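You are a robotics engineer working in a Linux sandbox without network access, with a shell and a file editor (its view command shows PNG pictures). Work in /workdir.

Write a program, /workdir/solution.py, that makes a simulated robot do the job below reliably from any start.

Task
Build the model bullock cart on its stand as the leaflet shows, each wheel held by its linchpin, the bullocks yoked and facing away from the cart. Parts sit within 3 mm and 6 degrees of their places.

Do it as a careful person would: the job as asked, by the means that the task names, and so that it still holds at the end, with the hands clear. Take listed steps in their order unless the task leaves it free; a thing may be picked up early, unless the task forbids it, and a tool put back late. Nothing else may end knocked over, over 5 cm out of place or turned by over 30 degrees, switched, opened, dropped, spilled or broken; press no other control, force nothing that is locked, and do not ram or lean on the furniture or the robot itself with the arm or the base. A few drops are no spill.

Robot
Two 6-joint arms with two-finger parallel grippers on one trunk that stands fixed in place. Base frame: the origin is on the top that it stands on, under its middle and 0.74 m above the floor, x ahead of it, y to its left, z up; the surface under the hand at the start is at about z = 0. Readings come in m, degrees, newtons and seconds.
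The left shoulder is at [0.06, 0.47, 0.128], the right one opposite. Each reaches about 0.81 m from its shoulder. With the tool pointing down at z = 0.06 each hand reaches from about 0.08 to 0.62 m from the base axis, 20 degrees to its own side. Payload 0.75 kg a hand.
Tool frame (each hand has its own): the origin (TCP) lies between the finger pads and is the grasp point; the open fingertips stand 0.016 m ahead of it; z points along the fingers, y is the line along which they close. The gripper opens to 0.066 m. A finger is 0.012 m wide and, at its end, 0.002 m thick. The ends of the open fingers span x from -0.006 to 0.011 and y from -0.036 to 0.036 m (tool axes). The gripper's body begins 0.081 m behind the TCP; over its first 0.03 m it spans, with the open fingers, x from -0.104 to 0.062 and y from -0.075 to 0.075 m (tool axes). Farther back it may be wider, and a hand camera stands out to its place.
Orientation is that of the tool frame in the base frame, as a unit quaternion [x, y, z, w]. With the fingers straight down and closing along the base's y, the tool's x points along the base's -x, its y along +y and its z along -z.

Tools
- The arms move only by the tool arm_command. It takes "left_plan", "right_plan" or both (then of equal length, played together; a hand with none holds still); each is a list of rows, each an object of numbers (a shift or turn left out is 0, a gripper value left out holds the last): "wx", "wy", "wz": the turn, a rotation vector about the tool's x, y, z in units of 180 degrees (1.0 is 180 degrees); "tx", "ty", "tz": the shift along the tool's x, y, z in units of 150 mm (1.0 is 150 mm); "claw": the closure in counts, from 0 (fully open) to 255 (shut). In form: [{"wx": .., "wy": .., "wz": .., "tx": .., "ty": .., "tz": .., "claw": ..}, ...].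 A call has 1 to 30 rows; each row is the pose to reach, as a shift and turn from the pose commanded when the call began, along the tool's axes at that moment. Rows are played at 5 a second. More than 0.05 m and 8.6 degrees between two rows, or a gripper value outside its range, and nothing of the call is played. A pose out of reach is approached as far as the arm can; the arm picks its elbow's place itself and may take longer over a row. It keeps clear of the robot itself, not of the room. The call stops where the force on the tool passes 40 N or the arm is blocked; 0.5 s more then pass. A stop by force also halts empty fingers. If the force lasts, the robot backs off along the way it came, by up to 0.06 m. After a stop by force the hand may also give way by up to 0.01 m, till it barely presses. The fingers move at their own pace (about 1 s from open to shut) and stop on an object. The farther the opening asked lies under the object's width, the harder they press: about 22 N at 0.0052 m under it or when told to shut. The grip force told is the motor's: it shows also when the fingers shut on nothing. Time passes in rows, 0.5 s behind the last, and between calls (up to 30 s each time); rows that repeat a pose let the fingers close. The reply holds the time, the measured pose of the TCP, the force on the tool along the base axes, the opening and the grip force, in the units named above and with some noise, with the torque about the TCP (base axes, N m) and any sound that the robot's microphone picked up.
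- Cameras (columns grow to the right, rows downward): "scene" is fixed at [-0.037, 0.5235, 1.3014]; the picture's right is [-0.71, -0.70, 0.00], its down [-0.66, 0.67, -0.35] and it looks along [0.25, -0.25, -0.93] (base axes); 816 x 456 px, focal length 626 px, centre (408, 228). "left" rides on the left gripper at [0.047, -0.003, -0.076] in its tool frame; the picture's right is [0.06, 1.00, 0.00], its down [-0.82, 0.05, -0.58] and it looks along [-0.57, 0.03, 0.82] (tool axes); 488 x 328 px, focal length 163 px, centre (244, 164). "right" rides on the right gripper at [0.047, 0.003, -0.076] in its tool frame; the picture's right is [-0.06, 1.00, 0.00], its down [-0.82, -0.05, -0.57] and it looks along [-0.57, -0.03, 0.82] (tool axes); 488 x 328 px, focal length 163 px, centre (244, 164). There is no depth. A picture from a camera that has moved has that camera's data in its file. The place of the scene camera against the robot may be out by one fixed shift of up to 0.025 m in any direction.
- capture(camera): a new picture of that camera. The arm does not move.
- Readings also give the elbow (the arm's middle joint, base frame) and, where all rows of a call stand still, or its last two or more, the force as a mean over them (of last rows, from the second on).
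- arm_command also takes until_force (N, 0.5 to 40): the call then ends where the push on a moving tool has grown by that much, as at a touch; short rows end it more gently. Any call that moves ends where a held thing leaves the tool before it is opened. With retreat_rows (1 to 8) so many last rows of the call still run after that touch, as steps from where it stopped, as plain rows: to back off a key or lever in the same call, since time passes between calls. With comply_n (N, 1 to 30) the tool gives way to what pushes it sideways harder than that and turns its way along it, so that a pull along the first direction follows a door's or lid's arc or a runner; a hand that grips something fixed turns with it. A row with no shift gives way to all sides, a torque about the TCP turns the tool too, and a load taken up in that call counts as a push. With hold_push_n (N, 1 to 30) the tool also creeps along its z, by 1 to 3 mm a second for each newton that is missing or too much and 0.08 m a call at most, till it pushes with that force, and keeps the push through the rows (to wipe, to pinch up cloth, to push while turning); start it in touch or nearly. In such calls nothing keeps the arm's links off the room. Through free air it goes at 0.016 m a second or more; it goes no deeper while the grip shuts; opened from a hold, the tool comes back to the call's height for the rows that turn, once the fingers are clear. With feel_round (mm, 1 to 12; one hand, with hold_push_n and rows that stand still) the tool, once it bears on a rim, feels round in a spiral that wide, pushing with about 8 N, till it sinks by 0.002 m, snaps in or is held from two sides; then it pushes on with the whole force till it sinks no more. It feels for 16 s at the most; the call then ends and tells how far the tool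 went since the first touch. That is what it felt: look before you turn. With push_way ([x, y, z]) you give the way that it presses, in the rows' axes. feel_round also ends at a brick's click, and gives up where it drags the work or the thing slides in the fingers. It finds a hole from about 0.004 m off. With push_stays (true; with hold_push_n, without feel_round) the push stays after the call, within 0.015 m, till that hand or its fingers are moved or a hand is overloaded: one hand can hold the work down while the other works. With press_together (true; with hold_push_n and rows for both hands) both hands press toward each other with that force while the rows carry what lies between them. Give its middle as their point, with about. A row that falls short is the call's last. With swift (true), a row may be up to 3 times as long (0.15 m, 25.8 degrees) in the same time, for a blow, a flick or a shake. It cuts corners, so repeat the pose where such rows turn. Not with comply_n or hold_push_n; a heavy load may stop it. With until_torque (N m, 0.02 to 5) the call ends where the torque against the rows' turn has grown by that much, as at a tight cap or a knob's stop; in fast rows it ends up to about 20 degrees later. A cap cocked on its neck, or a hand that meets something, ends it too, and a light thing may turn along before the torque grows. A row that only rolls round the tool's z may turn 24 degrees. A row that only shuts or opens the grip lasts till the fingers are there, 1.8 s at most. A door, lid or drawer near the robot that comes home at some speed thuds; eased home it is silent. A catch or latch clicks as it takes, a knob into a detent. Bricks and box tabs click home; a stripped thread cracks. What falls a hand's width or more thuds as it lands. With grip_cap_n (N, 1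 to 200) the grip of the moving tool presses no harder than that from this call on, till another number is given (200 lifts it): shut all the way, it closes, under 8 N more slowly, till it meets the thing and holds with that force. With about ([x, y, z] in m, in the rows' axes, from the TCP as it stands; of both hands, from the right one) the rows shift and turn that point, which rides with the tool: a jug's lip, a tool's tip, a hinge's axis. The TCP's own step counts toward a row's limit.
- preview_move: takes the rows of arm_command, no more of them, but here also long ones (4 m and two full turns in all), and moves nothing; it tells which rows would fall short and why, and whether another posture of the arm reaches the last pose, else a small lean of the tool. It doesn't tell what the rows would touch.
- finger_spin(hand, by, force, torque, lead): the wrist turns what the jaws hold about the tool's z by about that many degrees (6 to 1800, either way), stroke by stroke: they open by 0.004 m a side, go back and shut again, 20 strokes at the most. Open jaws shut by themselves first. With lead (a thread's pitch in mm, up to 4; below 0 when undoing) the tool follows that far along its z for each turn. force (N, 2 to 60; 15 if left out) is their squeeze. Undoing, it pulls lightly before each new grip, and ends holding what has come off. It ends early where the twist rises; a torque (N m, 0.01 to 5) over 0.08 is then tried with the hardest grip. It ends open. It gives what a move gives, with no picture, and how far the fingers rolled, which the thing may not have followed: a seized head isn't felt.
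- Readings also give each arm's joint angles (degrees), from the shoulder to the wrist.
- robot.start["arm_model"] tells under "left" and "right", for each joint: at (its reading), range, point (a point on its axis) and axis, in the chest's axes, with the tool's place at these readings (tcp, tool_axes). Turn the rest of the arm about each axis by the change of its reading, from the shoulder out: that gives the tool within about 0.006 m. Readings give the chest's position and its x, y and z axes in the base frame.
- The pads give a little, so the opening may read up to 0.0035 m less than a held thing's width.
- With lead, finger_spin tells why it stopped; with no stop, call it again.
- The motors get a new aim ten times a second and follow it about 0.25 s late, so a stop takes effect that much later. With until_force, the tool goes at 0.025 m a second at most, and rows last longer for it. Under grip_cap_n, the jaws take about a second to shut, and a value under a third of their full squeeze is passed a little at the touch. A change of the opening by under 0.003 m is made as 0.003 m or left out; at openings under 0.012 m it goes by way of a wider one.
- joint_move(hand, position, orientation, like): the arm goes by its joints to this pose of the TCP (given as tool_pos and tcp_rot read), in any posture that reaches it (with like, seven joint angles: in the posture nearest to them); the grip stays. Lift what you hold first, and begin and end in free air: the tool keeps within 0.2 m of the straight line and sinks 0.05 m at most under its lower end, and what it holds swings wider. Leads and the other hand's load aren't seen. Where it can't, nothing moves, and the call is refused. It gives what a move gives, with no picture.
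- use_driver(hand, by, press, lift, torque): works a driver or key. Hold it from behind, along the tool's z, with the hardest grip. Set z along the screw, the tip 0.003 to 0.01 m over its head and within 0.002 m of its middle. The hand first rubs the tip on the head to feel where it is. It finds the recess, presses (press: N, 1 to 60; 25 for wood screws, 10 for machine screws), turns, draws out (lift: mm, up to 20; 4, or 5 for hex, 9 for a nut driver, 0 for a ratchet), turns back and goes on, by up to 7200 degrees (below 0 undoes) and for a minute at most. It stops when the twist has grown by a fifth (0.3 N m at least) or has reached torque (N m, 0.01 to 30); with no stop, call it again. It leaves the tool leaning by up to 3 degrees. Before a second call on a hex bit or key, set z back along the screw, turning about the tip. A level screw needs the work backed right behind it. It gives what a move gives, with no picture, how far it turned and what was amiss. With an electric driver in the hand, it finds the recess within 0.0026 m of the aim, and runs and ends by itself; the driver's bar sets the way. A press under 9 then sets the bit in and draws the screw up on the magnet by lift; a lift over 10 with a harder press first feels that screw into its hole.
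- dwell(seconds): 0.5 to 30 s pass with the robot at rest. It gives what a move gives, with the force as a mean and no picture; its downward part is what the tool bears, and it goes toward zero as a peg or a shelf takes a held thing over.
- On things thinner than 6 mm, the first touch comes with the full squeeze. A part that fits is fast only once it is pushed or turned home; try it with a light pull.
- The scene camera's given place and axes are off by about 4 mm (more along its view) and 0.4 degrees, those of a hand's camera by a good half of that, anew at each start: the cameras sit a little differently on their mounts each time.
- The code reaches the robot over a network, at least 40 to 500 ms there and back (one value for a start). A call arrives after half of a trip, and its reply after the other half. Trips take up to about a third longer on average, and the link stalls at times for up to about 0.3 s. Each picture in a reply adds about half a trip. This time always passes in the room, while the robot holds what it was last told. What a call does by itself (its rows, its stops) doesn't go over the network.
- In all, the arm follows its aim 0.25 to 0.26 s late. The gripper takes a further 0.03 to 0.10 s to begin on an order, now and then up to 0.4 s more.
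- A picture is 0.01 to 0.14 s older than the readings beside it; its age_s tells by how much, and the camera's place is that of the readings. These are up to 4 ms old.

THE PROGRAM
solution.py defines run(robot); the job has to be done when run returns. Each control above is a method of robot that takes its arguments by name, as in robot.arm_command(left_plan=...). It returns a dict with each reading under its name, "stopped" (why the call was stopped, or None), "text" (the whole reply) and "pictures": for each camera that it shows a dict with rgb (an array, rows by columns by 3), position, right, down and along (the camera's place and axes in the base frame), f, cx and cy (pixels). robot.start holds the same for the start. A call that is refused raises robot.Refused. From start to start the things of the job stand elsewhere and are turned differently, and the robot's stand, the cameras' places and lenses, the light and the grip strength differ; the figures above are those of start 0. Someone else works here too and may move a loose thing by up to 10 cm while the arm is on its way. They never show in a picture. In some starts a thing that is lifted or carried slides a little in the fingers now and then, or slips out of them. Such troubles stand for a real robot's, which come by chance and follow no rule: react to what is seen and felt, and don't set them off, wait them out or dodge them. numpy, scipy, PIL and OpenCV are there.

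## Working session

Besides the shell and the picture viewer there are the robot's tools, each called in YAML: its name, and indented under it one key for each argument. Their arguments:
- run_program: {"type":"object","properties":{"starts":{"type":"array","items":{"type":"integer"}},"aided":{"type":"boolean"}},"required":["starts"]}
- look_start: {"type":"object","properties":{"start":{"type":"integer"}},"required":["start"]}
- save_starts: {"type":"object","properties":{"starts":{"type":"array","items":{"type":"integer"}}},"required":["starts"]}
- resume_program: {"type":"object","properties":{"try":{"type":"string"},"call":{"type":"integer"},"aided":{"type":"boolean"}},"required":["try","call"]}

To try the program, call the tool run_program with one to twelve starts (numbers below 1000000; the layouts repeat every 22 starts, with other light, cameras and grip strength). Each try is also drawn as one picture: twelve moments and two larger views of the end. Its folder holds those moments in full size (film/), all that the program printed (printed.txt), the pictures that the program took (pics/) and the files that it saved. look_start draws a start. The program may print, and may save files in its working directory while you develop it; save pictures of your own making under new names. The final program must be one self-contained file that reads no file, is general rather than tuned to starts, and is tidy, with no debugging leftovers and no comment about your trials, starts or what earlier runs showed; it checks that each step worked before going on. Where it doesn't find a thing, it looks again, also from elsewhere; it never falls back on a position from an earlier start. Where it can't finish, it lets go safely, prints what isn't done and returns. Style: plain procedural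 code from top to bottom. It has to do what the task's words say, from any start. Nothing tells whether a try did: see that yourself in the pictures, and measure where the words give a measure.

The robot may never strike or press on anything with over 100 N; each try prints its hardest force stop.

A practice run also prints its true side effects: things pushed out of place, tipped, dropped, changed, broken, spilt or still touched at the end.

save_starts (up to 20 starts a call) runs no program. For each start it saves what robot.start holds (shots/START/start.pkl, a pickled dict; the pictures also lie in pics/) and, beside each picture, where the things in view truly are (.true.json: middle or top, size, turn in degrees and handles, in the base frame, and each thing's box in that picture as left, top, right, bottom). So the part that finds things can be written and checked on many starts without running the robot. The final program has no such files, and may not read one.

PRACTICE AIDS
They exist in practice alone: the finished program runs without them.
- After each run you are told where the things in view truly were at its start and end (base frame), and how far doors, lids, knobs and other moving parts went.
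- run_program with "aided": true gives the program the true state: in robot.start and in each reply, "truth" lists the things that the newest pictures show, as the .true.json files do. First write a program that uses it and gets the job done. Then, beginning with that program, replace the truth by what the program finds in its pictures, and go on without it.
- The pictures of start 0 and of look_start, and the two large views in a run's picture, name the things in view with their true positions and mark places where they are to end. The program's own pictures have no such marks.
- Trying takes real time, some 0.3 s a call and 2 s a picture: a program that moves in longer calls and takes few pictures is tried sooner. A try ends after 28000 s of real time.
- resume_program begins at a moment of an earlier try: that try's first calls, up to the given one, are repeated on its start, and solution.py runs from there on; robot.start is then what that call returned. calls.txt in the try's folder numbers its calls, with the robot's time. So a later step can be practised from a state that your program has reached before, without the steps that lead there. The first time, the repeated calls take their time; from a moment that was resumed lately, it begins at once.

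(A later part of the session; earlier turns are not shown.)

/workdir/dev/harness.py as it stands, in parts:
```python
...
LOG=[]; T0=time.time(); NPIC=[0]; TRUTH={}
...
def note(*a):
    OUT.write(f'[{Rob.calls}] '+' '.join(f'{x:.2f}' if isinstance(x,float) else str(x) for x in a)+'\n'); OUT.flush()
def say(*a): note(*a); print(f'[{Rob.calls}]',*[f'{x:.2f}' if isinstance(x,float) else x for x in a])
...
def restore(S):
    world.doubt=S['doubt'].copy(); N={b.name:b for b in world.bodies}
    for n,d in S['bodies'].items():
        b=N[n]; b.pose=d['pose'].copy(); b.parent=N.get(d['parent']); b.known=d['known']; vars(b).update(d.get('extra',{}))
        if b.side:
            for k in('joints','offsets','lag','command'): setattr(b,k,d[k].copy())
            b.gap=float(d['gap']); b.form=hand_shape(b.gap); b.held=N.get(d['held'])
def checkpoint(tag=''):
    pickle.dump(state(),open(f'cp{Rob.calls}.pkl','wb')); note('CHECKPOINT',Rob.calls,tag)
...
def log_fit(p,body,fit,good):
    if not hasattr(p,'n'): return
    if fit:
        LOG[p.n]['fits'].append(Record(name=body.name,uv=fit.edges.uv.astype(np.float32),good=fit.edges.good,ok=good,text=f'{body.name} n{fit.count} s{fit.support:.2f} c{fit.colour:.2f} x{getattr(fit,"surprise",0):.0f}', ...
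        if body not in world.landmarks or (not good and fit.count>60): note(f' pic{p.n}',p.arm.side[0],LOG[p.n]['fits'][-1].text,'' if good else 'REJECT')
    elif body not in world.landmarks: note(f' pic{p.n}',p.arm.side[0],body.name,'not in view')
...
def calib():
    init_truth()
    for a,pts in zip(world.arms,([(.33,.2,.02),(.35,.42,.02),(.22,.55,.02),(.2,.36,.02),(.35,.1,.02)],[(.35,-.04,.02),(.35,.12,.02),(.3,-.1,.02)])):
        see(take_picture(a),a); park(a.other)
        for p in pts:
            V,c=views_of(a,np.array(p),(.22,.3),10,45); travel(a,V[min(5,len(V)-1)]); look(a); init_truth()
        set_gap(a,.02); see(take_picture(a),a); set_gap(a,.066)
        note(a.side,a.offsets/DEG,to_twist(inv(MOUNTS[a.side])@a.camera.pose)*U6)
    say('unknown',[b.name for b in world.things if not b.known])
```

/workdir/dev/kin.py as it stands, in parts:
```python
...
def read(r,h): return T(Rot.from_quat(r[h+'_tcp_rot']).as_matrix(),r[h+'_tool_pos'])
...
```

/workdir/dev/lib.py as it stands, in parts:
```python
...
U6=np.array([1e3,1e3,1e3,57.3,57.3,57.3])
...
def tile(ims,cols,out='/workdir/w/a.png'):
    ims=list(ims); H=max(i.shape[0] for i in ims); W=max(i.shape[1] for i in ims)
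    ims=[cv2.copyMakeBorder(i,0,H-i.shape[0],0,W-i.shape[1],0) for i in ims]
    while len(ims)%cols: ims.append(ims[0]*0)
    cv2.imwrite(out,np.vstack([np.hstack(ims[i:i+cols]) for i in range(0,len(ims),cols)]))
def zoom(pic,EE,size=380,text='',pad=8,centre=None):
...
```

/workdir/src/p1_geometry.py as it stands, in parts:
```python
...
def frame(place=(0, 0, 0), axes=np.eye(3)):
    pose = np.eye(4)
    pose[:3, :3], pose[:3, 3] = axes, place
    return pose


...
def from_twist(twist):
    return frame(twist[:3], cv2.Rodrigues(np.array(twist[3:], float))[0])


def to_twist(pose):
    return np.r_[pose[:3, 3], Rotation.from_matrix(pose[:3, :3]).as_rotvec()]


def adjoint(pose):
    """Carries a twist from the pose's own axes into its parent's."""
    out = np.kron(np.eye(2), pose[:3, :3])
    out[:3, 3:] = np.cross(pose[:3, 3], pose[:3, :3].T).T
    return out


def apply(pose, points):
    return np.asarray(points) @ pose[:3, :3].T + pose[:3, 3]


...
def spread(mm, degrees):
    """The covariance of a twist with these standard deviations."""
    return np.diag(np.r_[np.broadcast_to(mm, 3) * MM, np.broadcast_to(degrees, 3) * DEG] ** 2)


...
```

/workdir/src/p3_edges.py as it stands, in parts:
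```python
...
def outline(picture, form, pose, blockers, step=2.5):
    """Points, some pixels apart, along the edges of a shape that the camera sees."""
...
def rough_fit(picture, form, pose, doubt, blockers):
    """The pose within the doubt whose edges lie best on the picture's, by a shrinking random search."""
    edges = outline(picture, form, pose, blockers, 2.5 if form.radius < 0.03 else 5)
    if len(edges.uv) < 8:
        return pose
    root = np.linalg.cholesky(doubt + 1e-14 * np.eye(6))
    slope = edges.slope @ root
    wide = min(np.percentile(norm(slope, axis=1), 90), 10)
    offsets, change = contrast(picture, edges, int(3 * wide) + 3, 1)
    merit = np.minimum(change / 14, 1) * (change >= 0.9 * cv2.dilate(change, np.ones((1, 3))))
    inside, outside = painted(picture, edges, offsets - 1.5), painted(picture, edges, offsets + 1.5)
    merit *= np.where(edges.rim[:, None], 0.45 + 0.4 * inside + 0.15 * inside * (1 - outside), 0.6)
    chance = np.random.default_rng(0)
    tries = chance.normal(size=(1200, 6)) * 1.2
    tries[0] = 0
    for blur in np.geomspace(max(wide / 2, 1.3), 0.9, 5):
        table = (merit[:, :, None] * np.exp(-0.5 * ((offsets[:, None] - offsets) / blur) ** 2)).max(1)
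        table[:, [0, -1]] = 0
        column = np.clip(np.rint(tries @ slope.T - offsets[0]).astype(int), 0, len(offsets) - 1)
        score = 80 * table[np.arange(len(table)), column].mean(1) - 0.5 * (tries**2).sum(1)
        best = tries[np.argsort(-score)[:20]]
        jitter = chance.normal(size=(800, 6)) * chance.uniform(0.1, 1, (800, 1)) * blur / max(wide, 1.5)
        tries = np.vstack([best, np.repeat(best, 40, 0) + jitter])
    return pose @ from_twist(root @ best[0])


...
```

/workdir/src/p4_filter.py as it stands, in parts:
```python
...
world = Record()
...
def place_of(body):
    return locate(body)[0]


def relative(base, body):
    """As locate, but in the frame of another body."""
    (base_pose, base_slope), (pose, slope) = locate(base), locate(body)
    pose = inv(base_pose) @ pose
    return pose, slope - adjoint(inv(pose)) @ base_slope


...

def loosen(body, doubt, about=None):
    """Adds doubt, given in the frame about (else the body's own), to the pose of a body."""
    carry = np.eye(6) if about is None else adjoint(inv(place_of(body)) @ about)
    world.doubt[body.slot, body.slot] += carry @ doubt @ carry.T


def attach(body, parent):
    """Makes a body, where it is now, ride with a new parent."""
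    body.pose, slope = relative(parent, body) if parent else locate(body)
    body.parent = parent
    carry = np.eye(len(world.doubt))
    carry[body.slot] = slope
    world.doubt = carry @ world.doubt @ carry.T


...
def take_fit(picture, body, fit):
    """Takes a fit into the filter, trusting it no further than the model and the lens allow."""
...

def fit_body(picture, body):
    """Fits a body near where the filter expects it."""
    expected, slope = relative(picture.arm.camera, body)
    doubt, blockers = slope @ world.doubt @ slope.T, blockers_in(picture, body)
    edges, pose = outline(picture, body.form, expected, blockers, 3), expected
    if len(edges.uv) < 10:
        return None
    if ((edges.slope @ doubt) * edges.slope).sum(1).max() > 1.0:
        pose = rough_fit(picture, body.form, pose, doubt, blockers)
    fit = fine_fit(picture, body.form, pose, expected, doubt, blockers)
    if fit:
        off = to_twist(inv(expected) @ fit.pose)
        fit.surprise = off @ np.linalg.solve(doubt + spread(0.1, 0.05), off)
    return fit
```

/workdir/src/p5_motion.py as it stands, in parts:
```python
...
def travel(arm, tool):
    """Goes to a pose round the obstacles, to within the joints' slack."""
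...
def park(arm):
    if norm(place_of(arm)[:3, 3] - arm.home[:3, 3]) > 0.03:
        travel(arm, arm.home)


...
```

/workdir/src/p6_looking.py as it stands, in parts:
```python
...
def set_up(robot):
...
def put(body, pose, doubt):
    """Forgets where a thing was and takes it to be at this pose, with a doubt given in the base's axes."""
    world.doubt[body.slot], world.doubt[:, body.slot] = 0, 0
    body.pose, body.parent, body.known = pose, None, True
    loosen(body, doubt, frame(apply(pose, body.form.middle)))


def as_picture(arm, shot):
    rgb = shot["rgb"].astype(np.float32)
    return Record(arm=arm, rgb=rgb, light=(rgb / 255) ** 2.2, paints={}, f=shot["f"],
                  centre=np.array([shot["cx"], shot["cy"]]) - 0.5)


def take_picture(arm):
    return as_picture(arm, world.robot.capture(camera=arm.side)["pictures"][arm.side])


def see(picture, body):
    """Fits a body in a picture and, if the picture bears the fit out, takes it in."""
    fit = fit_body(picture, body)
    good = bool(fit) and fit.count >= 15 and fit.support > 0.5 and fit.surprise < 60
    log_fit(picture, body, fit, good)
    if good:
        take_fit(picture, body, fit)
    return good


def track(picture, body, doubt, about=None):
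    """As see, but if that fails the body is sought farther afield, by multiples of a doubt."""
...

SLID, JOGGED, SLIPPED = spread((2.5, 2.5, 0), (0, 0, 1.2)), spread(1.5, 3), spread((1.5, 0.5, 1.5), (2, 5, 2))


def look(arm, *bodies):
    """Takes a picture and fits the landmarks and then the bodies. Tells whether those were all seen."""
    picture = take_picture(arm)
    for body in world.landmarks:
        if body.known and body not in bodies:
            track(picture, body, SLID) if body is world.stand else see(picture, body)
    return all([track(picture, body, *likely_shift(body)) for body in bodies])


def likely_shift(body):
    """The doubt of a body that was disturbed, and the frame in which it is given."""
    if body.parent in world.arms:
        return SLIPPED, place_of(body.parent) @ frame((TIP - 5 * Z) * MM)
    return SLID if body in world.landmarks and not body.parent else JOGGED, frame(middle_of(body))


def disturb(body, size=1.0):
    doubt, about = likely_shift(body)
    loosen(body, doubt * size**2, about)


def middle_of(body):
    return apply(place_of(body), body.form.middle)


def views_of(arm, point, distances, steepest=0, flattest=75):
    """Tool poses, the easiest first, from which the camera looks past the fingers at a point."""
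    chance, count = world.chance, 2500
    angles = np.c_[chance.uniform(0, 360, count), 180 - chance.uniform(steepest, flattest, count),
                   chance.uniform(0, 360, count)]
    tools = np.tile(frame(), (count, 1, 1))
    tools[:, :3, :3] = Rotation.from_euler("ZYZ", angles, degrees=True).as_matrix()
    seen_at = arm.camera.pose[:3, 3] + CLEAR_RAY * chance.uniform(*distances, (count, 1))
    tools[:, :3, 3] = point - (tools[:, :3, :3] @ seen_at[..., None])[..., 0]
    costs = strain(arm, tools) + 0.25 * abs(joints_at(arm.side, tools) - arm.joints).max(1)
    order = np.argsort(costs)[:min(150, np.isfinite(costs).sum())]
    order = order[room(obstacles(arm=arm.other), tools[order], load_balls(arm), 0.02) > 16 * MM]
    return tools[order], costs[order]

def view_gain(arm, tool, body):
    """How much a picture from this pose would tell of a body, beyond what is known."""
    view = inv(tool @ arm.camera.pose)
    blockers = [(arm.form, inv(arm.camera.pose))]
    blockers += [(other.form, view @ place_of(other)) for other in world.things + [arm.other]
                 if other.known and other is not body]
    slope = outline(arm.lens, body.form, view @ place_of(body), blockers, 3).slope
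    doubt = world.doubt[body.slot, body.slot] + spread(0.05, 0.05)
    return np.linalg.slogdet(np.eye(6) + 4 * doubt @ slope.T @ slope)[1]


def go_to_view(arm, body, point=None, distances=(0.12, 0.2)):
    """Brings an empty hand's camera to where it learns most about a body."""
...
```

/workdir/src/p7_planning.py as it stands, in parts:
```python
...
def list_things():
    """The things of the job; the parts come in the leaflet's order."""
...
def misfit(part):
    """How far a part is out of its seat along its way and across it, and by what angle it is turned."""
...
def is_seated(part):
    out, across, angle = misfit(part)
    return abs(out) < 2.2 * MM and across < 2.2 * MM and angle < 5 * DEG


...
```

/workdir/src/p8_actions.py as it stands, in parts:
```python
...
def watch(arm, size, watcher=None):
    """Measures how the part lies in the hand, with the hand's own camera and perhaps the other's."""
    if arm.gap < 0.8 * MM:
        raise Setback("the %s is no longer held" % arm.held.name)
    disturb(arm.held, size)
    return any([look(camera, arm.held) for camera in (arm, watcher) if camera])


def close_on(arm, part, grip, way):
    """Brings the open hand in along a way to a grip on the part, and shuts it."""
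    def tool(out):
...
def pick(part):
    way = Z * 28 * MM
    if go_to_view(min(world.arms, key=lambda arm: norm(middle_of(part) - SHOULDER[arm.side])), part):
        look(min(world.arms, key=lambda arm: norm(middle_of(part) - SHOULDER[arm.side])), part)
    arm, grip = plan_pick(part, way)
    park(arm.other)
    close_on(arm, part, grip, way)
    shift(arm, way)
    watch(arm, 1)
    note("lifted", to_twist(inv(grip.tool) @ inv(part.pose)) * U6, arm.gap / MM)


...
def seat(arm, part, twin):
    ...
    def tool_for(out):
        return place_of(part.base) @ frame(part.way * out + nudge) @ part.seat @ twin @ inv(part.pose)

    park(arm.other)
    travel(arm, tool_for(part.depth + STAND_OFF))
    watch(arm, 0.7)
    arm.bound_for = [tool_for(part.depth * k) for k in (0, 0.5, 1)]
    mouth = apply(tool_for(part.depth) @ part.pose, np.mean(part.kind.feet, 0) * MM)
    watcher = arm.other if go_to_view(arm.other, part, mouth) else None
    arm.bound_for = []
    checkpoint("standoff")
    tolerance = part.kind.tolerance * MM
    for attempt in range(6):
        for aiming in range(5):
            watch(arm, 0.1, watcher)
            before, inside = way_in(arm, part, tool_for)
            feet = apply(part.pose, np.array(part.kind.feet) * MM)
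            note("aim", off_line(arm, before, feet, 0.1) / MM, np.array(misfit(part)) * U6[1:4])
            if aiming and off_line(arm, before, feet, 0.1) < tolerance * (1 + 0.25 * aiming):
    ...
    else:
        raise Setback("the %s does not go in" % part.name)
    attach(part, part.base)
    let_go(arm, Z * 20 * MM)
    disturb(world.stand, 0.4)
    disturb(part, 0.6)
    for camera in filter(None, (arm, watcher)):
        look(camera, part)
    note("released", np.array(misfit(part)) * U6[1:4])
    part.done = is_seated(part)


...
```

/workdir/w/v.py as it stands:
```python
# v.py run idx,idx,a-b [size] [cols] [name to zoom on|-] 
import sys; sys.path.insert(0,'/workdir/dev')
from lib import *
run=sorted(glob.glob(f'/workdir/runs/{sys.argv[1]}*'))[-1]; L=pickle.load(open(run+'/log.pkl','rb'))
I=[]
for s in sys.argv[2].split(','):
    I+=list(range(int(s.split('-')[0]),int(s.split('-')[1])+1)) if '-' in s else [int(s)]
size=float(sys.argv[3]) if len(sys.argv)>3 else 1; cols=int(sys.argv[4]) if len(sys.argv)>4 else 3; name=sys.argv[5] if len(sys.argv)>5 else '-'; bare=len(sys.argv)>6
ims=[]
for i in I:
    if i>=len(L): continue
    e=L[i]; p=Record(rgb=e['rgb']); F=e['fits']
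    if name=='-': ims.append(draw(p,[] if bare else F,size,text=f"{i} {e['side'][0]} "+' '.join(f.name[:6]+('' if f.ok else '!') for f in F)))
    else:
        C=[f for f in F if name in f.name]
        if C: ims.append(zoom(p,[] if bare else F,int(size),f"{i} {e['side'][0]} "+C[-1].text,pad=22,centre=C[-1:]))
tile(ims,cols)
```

```bash
cd /workdir; python3 - <<'E'
p='/workdir/src/p3_edges.py'; s=open(p).read()
s=s.replace('''    """The pose within the doubt whose edges lie best on the picture's, by a shrinking random search."""''','''    """The pose within the doubt whose edges lie best on the picture's, and its score, by a shrinking search."""''')
s=s.replace('''    if len(edges.uv) < 8:
        return pose
''','''    if len(edges.uv) < 8:
        return pose, 0
''').replace('''    return pose @ from_twist(root @ best[0])
''','''    return pose @ from_twist(root @ best[0]), score.max()


def broad_fit(picture, form, pose, doubt, blockers):
    """As rough_fit, for a doubt so large that the search has to begin in many places."""
    doubt = doubt + 1e-14 * np.eye(6)
    middle = frame(form.middle)
    carry, chance = adjoint(inv(middle)), np.random.default_rng(0)
    seeds = chance.multivariate_normal(np.zeros(6), carry @ doubt @ carry.T, 30) * np.linspace(0, 1, 30)[:, None] ** 0.2
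    poses = [pose @ middle @ from_twist(seed) @ inv(middle) for seed in seeds]
    for kept, share in ((6, 0.45), (2, 0.25), (1, 0.15)):
        fits = [rough_fit(picture, form, start, doubt * share**2, blockers) for start in poses]
        offs = [to_twist(inv(pose) @ found) for found, _ in fits]
        scores = [score - 0.5 * off @ np.linalg.solve(doubt + spread(0.3, 0.1), off) for (_, score), off in zip(fits, offs)]
        poses = [fits[k][0] for k in np.argsort(scores)[::-1][:kept]]
    return poses[0]
''')
open(p,'w').write(s)
p='/workdir/src/p4_filter.py'; s=open(p).read()
s=s.replace('''    if ((edges.slope @ doubt) * edges.slope).sum(1).max() > 1.0:
        pose = rough_fit(picture, body.form, pose, doubt, blockers)
''','''    wide = np.percentile(((edges.slope @ doubt) * edges.slope).sum(1), 90) ** 0.5
    if wide > 6:
        pose = broad_fit(picture, body.form, pose, doubt, blockers)
    elif wide > 0.8:
        pose = rough_fit(picture, body.form, pose, doubt, blockers)[0]
''')
open(p,'w').write(s)
E
cat > w/rp.py <<'E'
import sys; sys.path.insert(0,'/workdir/dev')
from harness import *
import harness
def boot():
    lib.renew_command=lambda a:None
    set_up(Record(start=pickle.load(open('/workdir/shots/0/start.pkl','rb')))); list_things()
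    return {b.name:b for b in world.bodies}
def load(run): return pickle.load(open(sorted(glob.glob(f'/workdir/runs/{run}*'))[-1]+'/log.pkl','rb'))
def pic_at(L,i,B,state=True):
    e=L[i]
    if state: restore(e['state'])
    p=as_picture(B[e['side']],dict(rgb=e['rgb'],f=e['f'],cx=e['centre'][0]+.5,cy=e['centre'][1]+.5)); p.n=len(LOG); LOG.append(dict(fits=[])); return p
if __name__=='__main__':
    B=boot(); L=load(sys.argv[1]); b=B[sys.argv[3]]; ims=[]
    for i in map(int,sys.argv[2].split(',')):
        p=pic_at(L,i,B); p0=b.pose.copy(); t=time.time(); ok=track(p,b,*likely_shift(b)); C=frame((TIP-5*Z)*MM)
        print(i,ok,to_twist(inv(C)@b.pose@inv(p0)@C)*U6,'%.1fs'%(time.time()-t)); ims.append(zoom(p,LOG[-1]['fits'][-1:],330,pad=22))
    tile(ims,5)
E
python3 w/rp.py 017 97,98,99,100 "black bullock"
```

```text
[0]  pic0 l black bullock n185 s0.50 c0.52 x6 
97 True [ -0.58  -0.09  -0.44  -0.54 -10.72   1.15] 0.7s
[0]  pic1 l black bullock n186 s0.50 c0.70 x11 
98 True [ 3.41 -0.18  4.66 -1.45 -3.83  2.03] 0.8s
[0]  pic2 l black bullock n147 s0.40 c0.67 x2 REJECT
[0]  pic2 l black bullock n210 s0.58 c0.76 x10 
99 True [ 3.78 -0.21  6.22 -0.36 -3.07  1.45] 1.8s
[0]  pic3 r black bullock n153 s0.43 c0.58 x1 REJECT
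[0]  pic3 r black bullock n156 s0.43 c0.58 x1 REJECT
[0]  pic3 r black bullock n222 s0.73 c0.86 x4 
100 True [ 5.71 -0.88  8.78  1.68 -0.24 -1.59] 1.6s
```

```bash
cd /workdir; python3 w/v.py 017 77-92 380 5 bullock; cp w/a.png w/b.png;  python3 w/v.py 017 77,78,84,86,93,102,96 480 4 bullock bare
```

```text
(no output)
```

View /workdir/w/b.png

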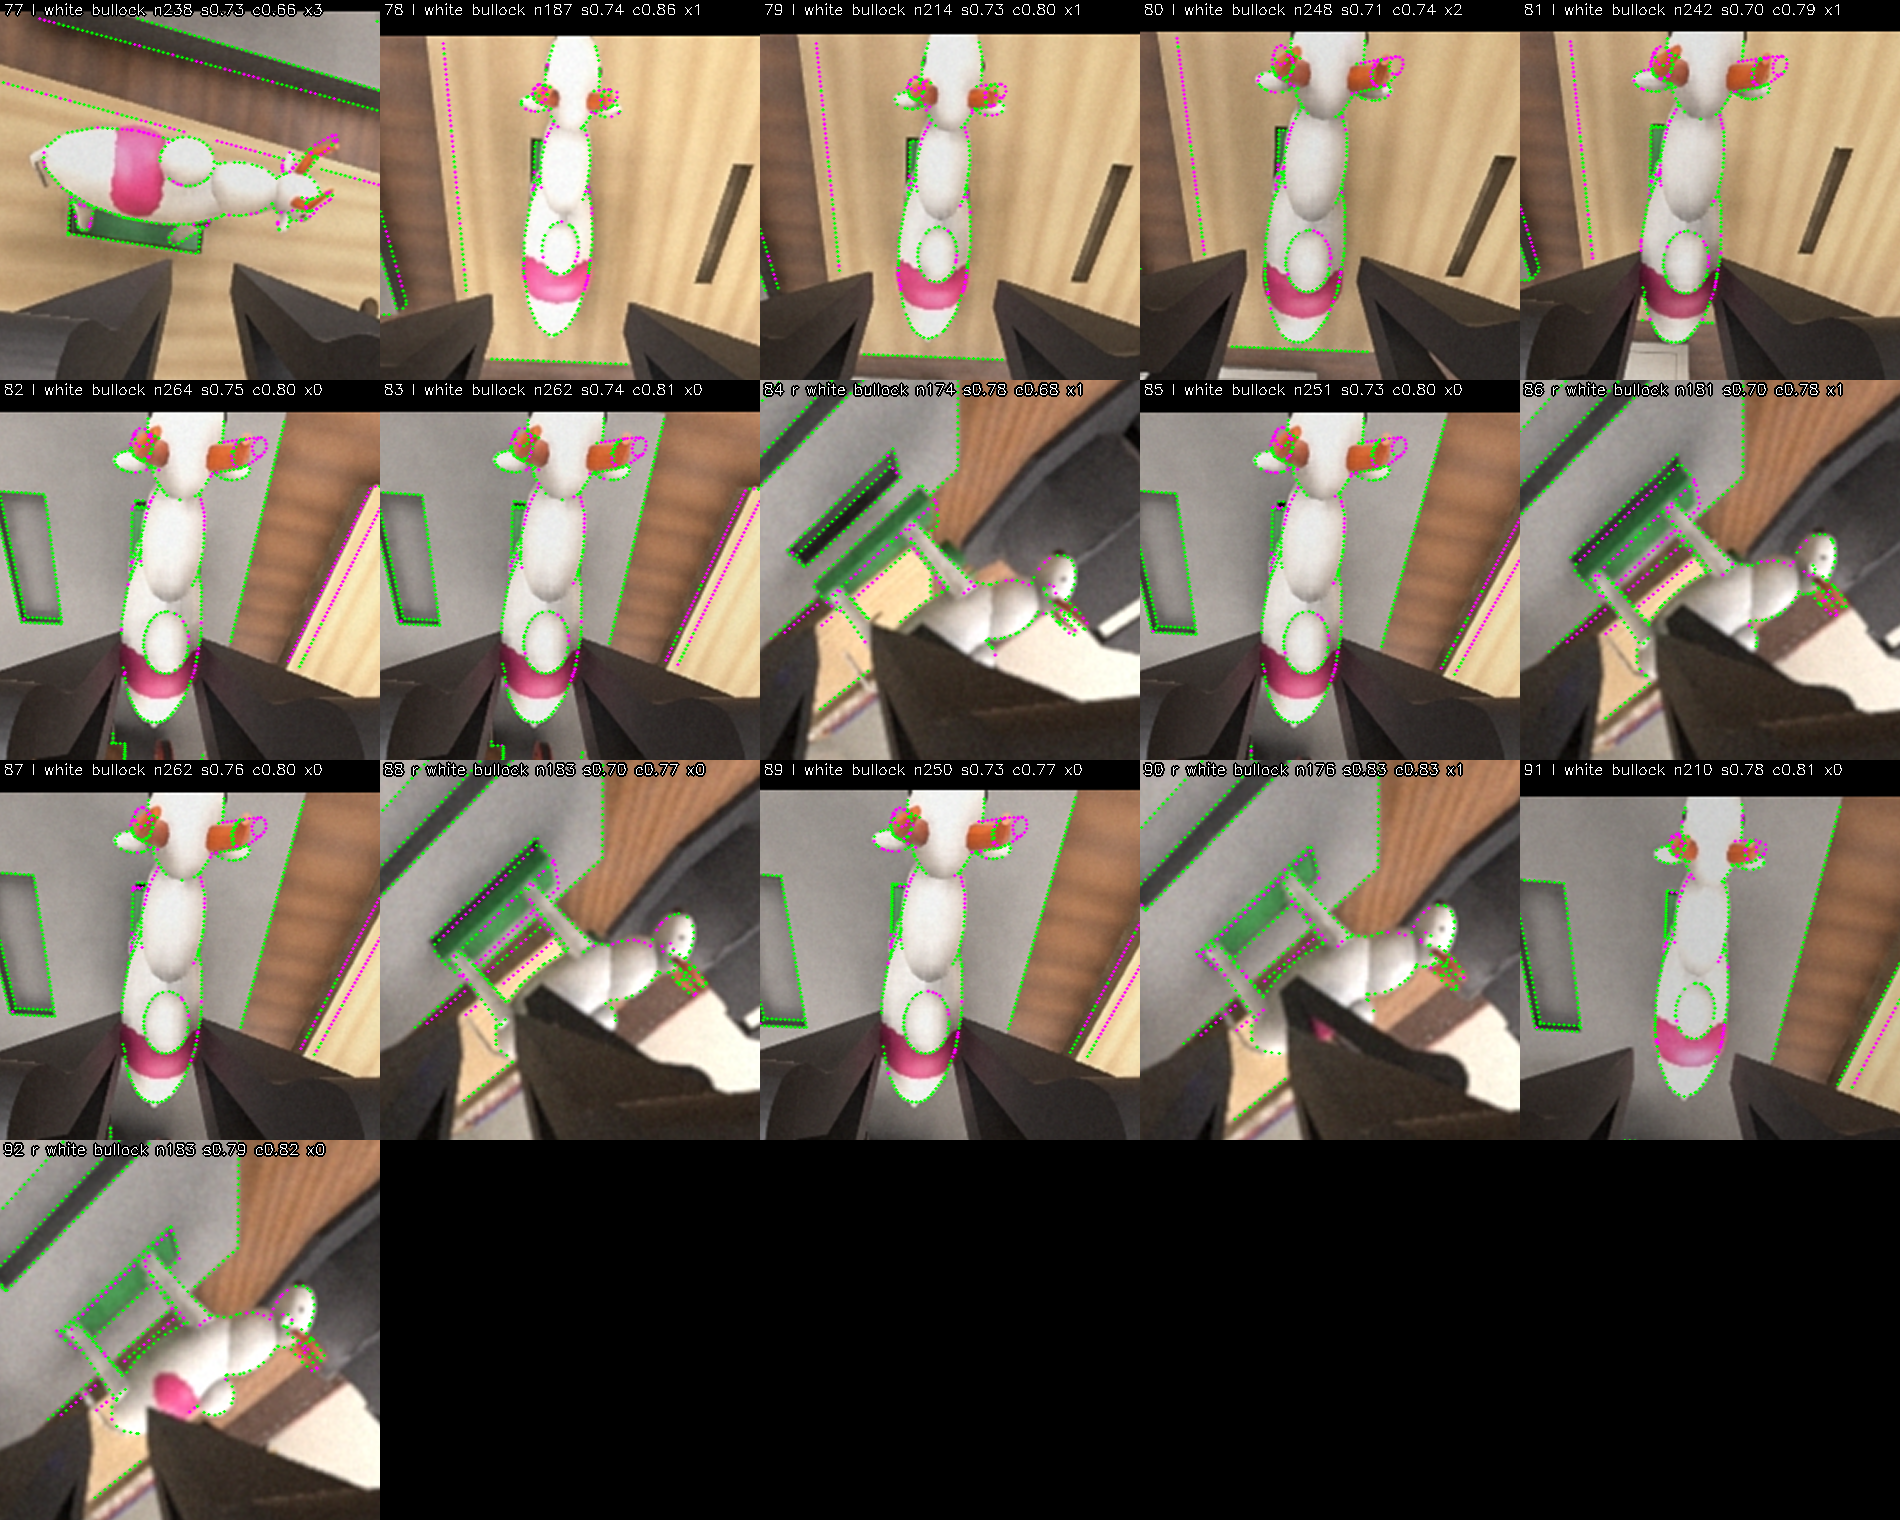

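```bash
cd /workdir; python3 - <<'E'
p='/workdir/src/p4_filter.py'; s=open(p).read()
a=s.index('def loosen('); b=s.index('def attach(')
s=s[:a]+'''def own_doubt(body, doubt, about):
    """A doubt that is given in the frame about, in the body's own frame."""
    carry = adjoint(inv(place_of(body)) @ about)
    return carry @ doubt @ carry.T


def loosen(body, doubt):
    world.doubt[body.slot, body.slot] += doubt


'''+s[b:]
s=s.replace('''def fit_body(picture, body):
    """Fits a body near where the filter expects it."""''','''def fit_body(picture, body, extra=0):
    """Fits a body near where the filter expects it, give or take an extra doubt."""''')
s=s.replace('slope @ world.doubt @ slope.T, blockers_in','slope @ world.doubt @ slope.T + extra, blockers_in')
s=s.replace('''        fit.surprise = off @ np.linalg.solve(doubt + spread(0.1, 0.05), off)
''','''        fit.surprise, fit.extra = off @ np.linalg.solve(doubt + spread(0.1, 0.05), off), extra
''')
open(p,'w').write(s)
p='/workdir/src/p6_looking.py'; s=open(p).read()
s=s.replace('loosen(body, doubt, frame(apply(pose, body.form.middle)))','loosen(body, own_doubt(body, doubt, frame(middle_of(body))))')
a=s.index('def see('); b=s.index('def middle_of')
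s=s[:a]+'''SLID, JOGGED, SLIPPED = spread((2.5, 2.5, 0), (0, 0, 1.2)), spread(1.5, 3), spread((1.5, 0.5, 1.5), (2, 5, 2))


def likely_shift(body):
    """The doubt of a body that was disturbed."""
    if body.parent in world.arms:
        return own_doubt(body, SLIPPED, place_of(body.parent) @ frame((TIP - 5 * Z) * MM))
    return own_doubt(body, SLID if body in world.landmarks and not body.parent else JOGGED, frame(middle_of(body)))


def disturb(body, size=1.0):
    loosen(body, likely_shift(body) * size**2)


def see(picture, body, widenings=(0, 1, 3.5)):
    """Fits a body, farther afield as long as the fit is poor, and takes the best in if the picture bears it out."""
    best, best_merit = None, 0
    for step, wider in enumerate(widenings):
        fit = fit_body(picture, body, likely_shift(body) * wider**2)
        if fit and fit.count >= 15 and fit.surprise < 60:
            merit = fit.support + 0.3 * fit.colour - 0.06 * step
            if merit > best_merit:
                best, best_merit = fit, merit
        if not fit or best and best.support > (0.8, 0.68, 0)[step]:
            break
    good = bool(best) and best.support > 0.55
    log_fit(picture, body, best or fit, good)
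    if good:
        loosen(body, best.extra)
        take_fit(picture, body, best)
    return good


def look(arm, *bodies):
    """Takes a picture and fits the landmarks and then the bodies. Tells whether those were all seen."""
    picture = take_picture(arm)
    for body in world.landmarks:
        if body.known and body not in bodies:
            see(picture, body, (0, 1, 3.5) if body is world.stand else (0, 1))
    return all([see(picture, body) for body in bodies])


'''+s[b:]
a=s.index('def view_gain')
s=s[:a]+'''def view_gain(arm, tool, body, ahead):
    """How much a picture from this pose would tell of a body, once that and its holder have moved ahead."""
    view = inv(tool @ arm.camera.pose)
    blockers = [(arm.form, inv(arm.camera.pose))]
    blockers += [(other.form, view @ (ahead if other is arm.other and other.held is body else frame()) @ place_of(other))
                 for other in world.things + [arm.other] if other.known and other is not body]
    slope = outline(arm.lens, body.form, view @ ahead @ place_of(body), blockers, 3).slope
    doubt = world.doubt[body.slot, body.slot] + 0.05 * likely_shift(body)
    return np.linalg.slogdet(np.eye(6) + 4 * doubt @ slope.T @ slope)[1]


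def good_views(arm, body, ahead=frame()):
    """The tool poses from which an empty hand's camera would learn most about a body."""
    point = apply(ahead, middle_of(body))
    for distances in ((0.12, 0.2), (0.2, 0.3)):
        tools, costs = (column[:40] for column in views_of(arm, point, distances, 15, 85))
        gains = np.array([view_gain(arm, tool, body, ahead) for tool in tools])
        useful = np.flatnonzero(gains > 3)
        if len(useful):
            note("views", arm.side, body.name, len(useful), gains.max(), distances)
            return tools[useful[np.argsort(2 * costs[useful] - gains[useful])[:3]]]
    return []


def travel_to_any(arm, tools):
    for tool in tools:
        try:
            travel(arm, tool)
            return True
        except Setback:
            pass
    return False


def free_arms(point):
    """The arms that hold nothing, the nearest to a point first."""
    return sorted((arm for arm in world.arms if not arm.held), key=lambda arm: norm(point - SHOULDER[arm.side]))


def inspect(body):
    """Looks at a body from a good place. Tells whether it was seen."""
    for arm in free_arms(middle_of(body)):
        if not arm.other.held:
            park(arm.other)
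        if travel_to_any(arm, good_views(arm, body)) and look(arm, body):
            return True
    return False


def vagueness(body, base):
    """The standard deviation, in its worst direction, of a body's middle against a base."""
    slope = adjoint(frame(-body.form.middle))[:3] @ relative(base, body)[1]
    return np.linalg.eigvalsh(slope @ world.doubt @ slope.T)[-1] ** 0.5
'''
open(p,'w').write(s)
p='/workdir/src/p8_actions.py'; s=open(p).read()
s=s.replace('''    if go_to_view(min(world.arms, key=lambda arm: norm(middle_of(part) - SHOULDER[arm.side])), part):
        look(min(world.arms, key=lambda arm: norm(middle_of(part) - SHOULDER[arm.side])), part)
''','''    inspect(part)
''')
a=s.index('    park(arm.other)\n    travel(arm, tool_for(part.depth + STAND_OFF))'); b=s.index('    checkpoint("standoff")')
s=s[:a]+'''    def views_at_seat():
        arm.bound_for = [tool_for(part.depth * k) for k in (0, 0.5, 1)]
        return good_views(arm.other, part, tool_for(part.depth) @ inv(place_of(arm)))

    park(arm.other)
    travel(arm, tool_for(part.depth + STAND_OFF))
    watch(arm, 0.7)
    watcher = arm.other if travel_to_any(arm.other, views_at_seat()) else None
    arm.bound_for = []
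    if not watcher:
        travel(arm, frame(SHOULDER[arm.other.side] * Y * 0.18 + 0.06 * Z) @ place_of(arm))
        inspect(part)
        inspect(part)
        park(arm.other)
        travel(arm, tool_for(part.depth + STAND_OFF))
'''+s[b:]
s=s.replace('''    note("released", np.array(misfit(part)) * U6[1:4])
''','''    note("released", np.array(misfit(part)) * U6[1:4], vagueness(part, part.base) / MM)
    for _ in range(2):
        if not is_seated(part) or vagueness(part, part.base) > 0.5 * MM:
            inspect(part)
            note("inspected", np.array(misfit(part)) * U6[1:4], vagueness(part, part.base) / MM)
''')
s=s.replace('''    disturb(arm.held, size)
    return any([look(camera, arm.held) for camera in (arm, watcher) if camera])''','''    disturb(arm.held, size)
    before = arm.held.pose
    seen = any([look(camera, arm.held) for camera in (watcher, arm) if camera])
    slid = to_twist(frame(-TIP * MM) @ arm.held.pose @ inv(before) @ frame(TIP * MM)) * U6
    if norm(slid[:3]) > 2 or norm(slid[3:]) > 5: say("SLID", arm.held.name, slid, -place_of(arm)[2, :3])
    return seen''')
open(p,'w').write(s)
p='/workdir/dev/harness.py'; s=open(p).read()
s=s.replace("see(take_picture(a),a)","see(take_picture(a),a,(0,))")
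s=s.replace("""x{getattr(fit,"surprise",0):.0f}',""","""x{getattr(fit,"surprise",0):.0f}'+(' WIDE' if np.any(getattr(fit,'extra',0)) else ''),""")
s=s.replace("(not good and fit.count>60)","(not good and fit.count>60) or (good and np.any(fit.extra))")
open(p,'w').write(s)
E
sed -i 's/ok=track(p,b,\*likely_shift(b))/ok=see(p,b)/' w/rp.py; python3 w/rp.py 017 97,98,99,100 "black bullock"
```

```text
[0]  pic0 l black bullock n236 s0.66 c0.81 x4 WIDE 
97 True [ 4.85  0.    9.06 -0.2  -1.2   1.47] 3.3s
[0]  pic1 l black bullock n225 s0.63 c0.77 x2 WIDE 
98 True [ 4.06  0.02  7.01 -0.11 -2.63  1.17] 3.6s
[0]  pic2 l black bullock n239 s0.65 c0.79 x3 WIDE 
99 True [ 5.78  0.03  8.35 -0.26  0.19  1.06] 3.4s
[0]  pic3 r black bullock n229 s0.74 c0.81 x4 WIDE 
100 True [ 5.55 -0.24  8.85 -2.42 -0.3   2.4 ] 1.8s
```

run_program:
  starts: [0,1,2]
  aided: true

```text
start 0: the program ran to its end; ended at 1483 s after 667 calls; force stops 0; side effects: cart rail is still touched; picture: runs/018_start0/film.png
truly, at the start (base frame, m): cart stand middle [0.328, 0.199, 0.04], turned -86.0 degrees; cart wheel middle [0.405, 0.525, 0.044], turned 0.0 degrees; brass linchpin middle [0.191, 0.578, 0.006], turned 168.0 degrees; cart side rail middle [0.416, -0.087, 0.026], turned -91.0 degrees; cart wheel middle [0.405, 0.45, 0.044], turned 0.0 degrees; brass linchpin middle [0.265, 0.47, 0.023], turned -90.0 degrees; cart side rail middle [0.415, -0.142, 0.026], turned -91.0 degrees; white toy bullock middle [0.394, 0.37, 0.047], turned -90.0 degrees; black toy bullock middle [0.417, -0.027, 0.047], turned -91.0 degrees; cart bed middle [0.354, 0.04, 0.035], turned -91.0 degrees; cart yoke middle [0.266, -0.088, 0.027], turned -91.0 degrees; cart body board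 middle [0.347, -0.04, 0.011], turned -91.0 degrees; cart leaflet middle [0.607, 0.179, 0.133], turned -91.0 degrees; green cloth middle [0.388, -0.278, 0.024], its own corners [[0.387, -0.268, 0.001], [0.304, -0.326, 0.002], [0.439, -0.246, 0.033], [0.515, -0.295, 0.001]], 17% lying open; cart wheel board middle [0.345, 0.45, 0.007], turned -90.0 degrees; yellow plug middle [0.259, -0.392, 0.02], turned -90.0 degrees
truly, at the end (base frame, m): cart stand middle [0.328, 0.199, 0.04], turned -86.0 degrees; cart wheel middle [0.389, 0.248, 0.057], turned 4.0 degrees; brass linchpin middle [0.406, 0.269, 0.035], turned 163.0 degrees; cart side rail middle [0.416, -0.087, 0.026], turned -91.0 degrees; cart wheel middle [0.396, 0.158, 0.057], turned -176.0 degrees; cart side rail middle [0.246, 0.417, 0.184], turned 90.0 degrees; white toy bullock middle [0.243, 0.225, 0.051], turned -86.0 degrees; black toy bullock middle [0.248, 0.161, 0.051], turned -86.0 degrees; cart bed middle [0.337, 0.2, 0.081], turned -86.0 degrees; cart yoke middle [0.266, -0.088, 0.027], turned -91.0 degrees; yellow plug middle [0.259, -0.434, 0.02], turned -90.0 degrees; yellow plug middle [0.259, -0.392, 0.02], turned -90.0 degrees; green plug middle [0.259, -0.476, 0.02], turned -90.0 degrees; green plug middle [0.259, -0.518, 0.02], turned -90.0 degrees; cart wheel board middle [0.345, 0.45, 0.007], turned -90.0 degrees; narrow lead board middle [0.355, -0.455, 0.007], turned -90.0 degrees
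[28] unknown []
[63] left wheel True 1 [-0.07  0.64  0.17] 3.62
[95] right wheel True 1 [0.04 0.59 0.33] 3.75
[112] SLID left linchpin [-1.28  0.26 -0.03 -0.11 -6.89 -0.05] [-0.26 -0.    0.97]
[136] SLID left linchpin [-1.79  0.15  1.44 -0.68  7.18  0.5 ] [-0.39  0.01  0.92]
[139] SLID left linchpin [ 1.14  0.61 -0.76 -3.97  4.71 -0.6 ] [-0.26  0.02  0.96]
[142] SLID left linchpin [ 1.31 -0.51  0.67 -0.32 12.68 -0.41] [-0.19  0.08  0.98]
[146] SLID left linchpin [ -6.31   0.7    3.09   0.52 -23.74  -0.57] [0.03 0.09 1.  ]
[156] SLID left linchpin [ 4.9   1.56  2.94 -8.47 21.02 -8.46] [-0.38  0.09  0.92]
[160] SLID left linchpin [-4.65  0.38 10.49  0.56 39.7  -1.68] [0.   0.27 0.96]
[168] SLID left linchpin [ 4.89  1.95  5.85 -9.99 18.01 -1.98] [0.62 0.24 0.75]
[174] SLID left linchpin [ -8.41  -3.28   6.6    8.78 -38.77  -2.7 ] [0.82 0.33 0.47]
[179] SLID left linchpin [ 3.13  0.46 -5.44 -5.95 11.35  1.78] [0.35 0.2  0.91]
[196] left linchpin False 1 [-2.75 15.78  9.91] 9.32
[250] right linchpin False 1 [ 4.27 11.47  7.78] 8.74
[287] white bullock True 1 [0.16 0.74 1.45] 9.90
[360] black bullock True 1 [-0.43  0.25  1.06] 26.67
[395] bed True 1 [0.25 0.44 0.37] 6.18
[446] SLID left rail [ 2.35  1.64  2.03 -0.91 -1.27 -1.04] [0.88 0.03 0.47]
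[456] SLID left rail [ 4.59  0.05  1.48  0.17  1.76 -0.74] [ 0.86 -0.01  0.51]
[491] SLID left rail [ 2.34  0.04 -0.57 -0.01  4.26 -0.97] [ 0.87 -0.02  0.49]
[511] SLID left rail [-1.41 -1.35  1.36  1.69 -3.66  1.23] [ 0.89 -0.    0.45]
[520] SLID left rail [ 1.47  1.17 -1.18 -1.98  5.91 -0.7 ] [ 0.86 -0.01  0.5 ]
[623] SLID left rail [-1.84 -0.65 -0.67  0.9  -1.19  0.32] [ 0.9  -0.    0.43]
[665] the left rail does not go in
[665] left rail False 1 [15.7  4.3  8.8] 60.35

start 1: the program ran to its end; ended at 253 s after 143 calls; force stops 0; side effects: cart pin is still touched; picture: runs/018_start1/film.png
truly, at the start (base frame, m): cart stand middle [0.306, 0.19, 0.04], turned -95.0 degrees; cart wheel middle [0.405, 0.525, 0.044], turned 0.0 degrees; brass linchpin middle [0.215, 0.528, 0.023], turned -164.0 degrees; cart side rail middle [0.396, -0.107, 0.026], turned -94.0 degrees; cart wheel middle [0.405, 0.45, 0.044], turned 0.0 degrees; brass linchpin middle [0.194, 0.403, 0.006], turned -180.0 degrees; cart side rail middle [0.392, -0.162, 0.026], turned -94.0 degrees; white toy bullock middle [0.394, 0.37, 0.047], turned -90.0 degrees; black toy bullock middle [0.399, -0.047, 0.047], turned -94.0 degrees; cart bed middle [0.339, 0.022, 0.035], turned -94.0 degrees; cart yoke middle [0.246, -0.102, 0.027], turned -94.0 degrees; green peg doll middle [0.219, 0.594, 0.021], turned -124.0 degrees; cart body board middle [0.329, -0.057, 0.011], turned -94.0 degrees; green cloth middle [0.388, -0.278, 0.024], its own corners [[0.388, -0.267, 0.001], [0.304, -0.326, 0.002], [0.439, -0.246, 0.033], [0.515, -0.295, 0.001]], 17% lying open; cart leaflet middle [0.603, 0.222, 0.133], turned -92.0 degrees; cart wheel board middle [0.345, 0.45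, 0.007], turned -90.0 degrees
truly, at the end (base frame, m): cart stand middle [0.306, 0.19, 0.04], turned -95.0 degrees; cart wheel middle [0.375, 0.228, 0.057], turned -6.0 degrees; brass linchpin middle [0.215, 0.528, 0.022], turned -164.0 degrees; cart side rail middle [0.396, -0.107, 0.026], turned -94.0 degrees; cart wheel middle [0.367, 0.14, 0.057], turned -5.0 degrees; brass linchpin middle [0.265, 0.42, 0.19], turned 0.0 degrees; cart side rail middle [0.392, -0.162, 0.026], turned -94.0 degrees; white toy bullock middle [0.394, 0.37, 0.047], turned -90.0 degrees; black toy bullock middle [0.399, -0.047, 0.047], turned -94.0 degrees; cart bed middle [0.339, 0.022, 0.035], turned -94.0 degrees; cart yoke middle [0.246, -0.102, 0.027], turned -94.0 degrees; green peg doll middle [0.219, 0.594, 0.021], turned -124.0 degrees; yellow plug middle [0.259, -0.434, 0.02], turned -90.0 degrees; yellow plug middle [0.259, -0.392, 0.02], turned -90.0 degrees; green plug middle [0.259, -0.476, 0.02], turned -90.0 degrees; green plug middle [0.259, -0.518, 0.02], turned -90.0 degrees
[28] unknown []
[66] left wheel True 1 [0.65 0.78 0.11] 3.53
[116] right wheel True 1 [-0.02  0.43  0.78] 4.02
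[141] the left linchpin is not where it was
[141] left linchpin False 1 [143.9  164.47  26.9 ] 6.55

start 2: the program ran to its end; ended at 235 s after 129 calls; force stops 0; side effects: cart pin is still touched; picture: runs/018_start2/film.png
truly, at the start (base frame, m): cart stand middle [0.316, 0.207, 0.04], turned -85.0 degrees; cart wheel middle [0.405, 0.525, 0.044], turned 0.0 degrees; brass linchpin middle [0.209, 0.56, 0.02], turned -42.0 degrees; cart side rail middle [0.411, -0.116, 0.026], turned -89.0 degrees; cart wheel middle [0.405, 0.45, 0.044], turned 0.0 degrees; brass linchpin middle [0.195, 0.461, 0.006], turned 5.0 degrees; cart side rail middle [0.412, -0.171, 0.026], turned -89.0 degrees; white toy bullock middle [0.394, 0.37, 0.047], turned -90.0 degrees; black toy bullock middle [0.41, -0.056, 0.047], turned -89.0 degrees; cart bed middle [0.344, 0.008, 0.035], turned -89.0 degrees; cart yoke middle [0.261, -0.123, 0.027], turned -89.0 degrees; green peg doll middle [0.233, 0.616, 0.021], turned 3.0 degrees; cart body board middle [0.34, -0.072, 0.011], turned -89.0 degrees; green cloth middle [0.388, -0.278, 0.024], its own corners [[0.388, -0.267, 0.001], [0.304, -0.326, 0.002], [0.439, -0.246, 0.033], [0.515, -0.295, 0.001]], 17% lying open; cart leaflet middle [0.605, 0.2, 0.133], turned -90.0 degrees; yellow plug middle [0.259, -0.392, 0.02], turned -90.0 degrees
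truly, at the end (base frame, m): cart stand middle [0.32, 0.199, 0.04], turned -88.0 degrees; cart wheel middle [0.384, 0.245, 0.057], turned -178.0 degrees; brass linchpin middle [0.264, 0.418, 0.19], turned 13.0 degrees; cart side rail middle [0.411, -0.116, 0.026], turned -89.0 degrees; cart wheel middle [0.387, 0.157, 0.057], turned -178.0 degrees; brass linchpin middle [0.195, 0.461, 0.006], turned 5.0 degrees; cart side rail middle [0.412, -0.171, 0.026], turned -89.0 degrees; white toy bullock middle [0.394, 0.37, 0.047], turned -90.0 degrees; black toy bullock middle [0.41, -0.056, 0.047], turned -89.0 degrees; cart bed middle [0.344, 0.008, 0.035], turned -89.0 degrees; cart yoke middle [0.261, -0.123, 0.027], turned -89.0 degrees; green peg doll middle [0.233, 0.616, 0.021], turned 3.0 degrees; yellow plug middle [0.259, -0.434, 0.02], turned -90.0 degrees; yellow plug middle [0.259, -0.392, 0.02], turned -90.0 degrees; green plug middle [0.259, -0.476, 0.02], turned -90.0 degrees; green plug middle [0.259, -0.518, 0.02], turned -90.0 degrees
[28] unknown []
[52] SLID left wheel [-0.49  0.19 -2.64 -0.43 -1.15 -0.13] [ 0.02 -0.    1.  ]
[68] left wheel True 1 [0.29 0.43 1.5 ] 4.63
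[105] right wheel True 1 [-0.39  0.83  0.44] 5.75
[109] no way to take the left linchpin
[109] left linchpin False 1 [-63.12 372.82  90.51] 5.03
[127] the right linchpin is not where it was
[127] right linchpin False 1 [164.88 206.4  106.84] 7.90
```

```bash
cd /workdir; awk -F'[][]' '$2>=96 && $2<=142' runs/018_start0/notes.txt | grep -v "CHECKPOINT" | cut -c1-130; python3 w/v.py 018_start0 40-63 250 8 pin
```

```text
[96] views left left linchpin 40 16.46 (0.12, 0.2)
[98]  pic44 l left board n90 s1.00 c0.99 x8 WIDE 
[98]  pic44 l left linchpin n52 s0.93 c0.96 x2 
[99] plan left linchpin left 2 5 0.56 2.14 2.14 0
[102]  pic45 l left linchpin n33 s1.00 c1.00 x0 
[103] settle 0 1.02 [ 0.08 -0.04  0.11  0.19 -0.09 -0.01] [ 1.  1.  1.  0. -1. -1.]
[104]  pic46 l left linchpin n38 s1.00 c1.00 x0 
[105] settle 0 0.95 [ 0.03  0.18 -0.25  0.04  0.14 -0.12] [ 1.  1.  1.  1. -1. -1.]
[106] settle 1 1.87 [ 0.12  0.15  0.2   0.02 -0.02  0.45] [ 0.  1.  1.  1. -1. -1.]
[107] settle 2 1.08 [-0.17 -0.3   0.03 -0.02  0.01 -0.07] [ 1.  1.  1.  1. -1. -1.]
[108] settle 3 0.49 [ 0.14 -0.08  0.07 -0.   -0.14 -0.33] [ 1.  1.  1.  1. -1. -1.]
[109]  pic47 l left linchpin n47 s1.00 c1.00 x1 
[109] at grip [-0.01  0.33  0.14  0.03 -0.11 -0.47]
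[110] gap 10.80 11.50
[112]  pic48 l left linchpin n37 s0.95 c0.87 x2 
[112] SLID left linchpin [-1.28  0.26 -0.03 -0.11 -6.89 -0.05] [-0.26 -0.    0.97]
[112] lifted [-0.33 -0.08  0.96  0.18  6.9  -0.41] 10.80
[112] seat left 1.35
[114]  pic49 l left linchpin n38 s0.95 c0.70 x0 
[114] views right left linchpin 17 6.95 (0.2, 0.3)
[116]  pic50 r left linchpin n27 s0.76 c0.85 x0 
[117]  pic51 l left linchpin n42 s0.98 c0.75 x0 
[117] aim 1.76 [24.3   0.48  1.3 ]
[118] settle 0 1.61 [ 0.02 -0.18  0.37 -0.06  0.01  0.05] [0. 1. 1. 1. 0. 0.]
[119] settle 1 0.92 [ 0.07  0.2  -0.09  0.07 -0.03  0.09] [0. 1. 1. 1. 0. 0.]
[120] settle 2 1.50 [ 0.19  0.02 -0.08 -0.04 -0.1  -0.02] [1. 1. 1. 1. 0. 0.]
[121] settle 3 1.09 [-0.15 -0.04  0.21  0.06 -0.3   0.17] [1. 1. 1. 0. 1. 0.]
[122] settle 4 1.51 [ 0.06  0.   -0.37 -0.05  0.01 -0.01] [1. 1. 1. 0. 1. 0.]
[123] settle 5 0.81 [ 0.04 -0.06 -0.11 -0.06 -0.09  0.01] [1. 1. 1. 0. 0. 0.]
[124]  pic52 r left linchpin n19 s0.52 c0.73 x1 WIDE REJECT
[125]  pic53 l left linchpin n40 s0.93 c0.70 x0 
[125] aim 0.96 [17.4   1.38  0.96]
[126] settle 0 0.32 [ 0.03  0.04 -0.05  0.02  0.05 -0.07] [1. 1. 1. 1. 1. 0.]
[127] settle 1 1.41 [-0.16 -0.21  0.33  0.   -0.16 -0.05] [1. 1. 1. 0. 1. 0.]
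[128] settle 2 0.84 [ 0.02 -0.12  0.18  0.04 -0.38  0.03] [1. 1. 1. 0. 1. 0.]
[129] settle 3 0.74 [ 0.08  0.02  0.11  0.03 -0.1  -0.06] [1. 1. 1. 1. 1. 0.]
[130] settle 4 0.44 [-0.01  0.04 -0.24  0.03  0.14  0.  ] [1. 1. 1. 0. 1. 0.]
[131] settle 5 0.40 [ 0.    0.14 -0.16  0.03  0.08 -0.01] [0. 1. 1. 1. 1. 0.]
[132]  pic54 r left linchpin n27 s0.71 c0.81 x0 
[133]  pic55 l left linchpin n41 s0.95 c0.70 x0 
[133] aim 0.40 [16.4   0.83  0.62]
[135]  pic56 r left linchpin n20 s0.73 c0.58 x3 WIDE 
[136]  pic57 l right board n20 s1.00 c0.10 x0 WIDE 
[136]  pic57 l left linchpin n27 s0.68 c0.71 x1 WIDE 
[136] SLID left linchpin [-1.79  0.15  1.44 -0.68  7.18  0.5 ] [-0.39  0.01  0.92]
[136] entered 5.41 6.89 6.68 hand [-7.49 -0.37 -7.25 -2.1   6.52  1.06]
[138]  pic58 r left linchpin n29 s0.74 c0.54 x0 
[139]  pic59 l left linchpin n19 s0.53 c0.77 x6 REJECT
[139] SLID left linchpin [ 1.14  0.61 -0.76 -3.97  4.71 -0.6 ] [-0.26  0.02  0.96]
[139] entered 7.19 4.63 6.20 hand [-3.84 -0.36 -7.83 -5.09  3.71 -0.24]
[141]  pic60 r left linchpin n30 s0.75 c0.52 x0 
[142]  pic61 l left linchpin n26 s0.62 c0.83 x4 WIDE 
[142] SLID left linchpin [ 1.31 -0.51  0.67 -0.32 12.68 -0.41] [-0.19  0.08  0.98]
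[142] entered 6.31 3.05 12.22 hand [-5.52  1.6  -5.66 -1.7  12.17 -0.03]
```

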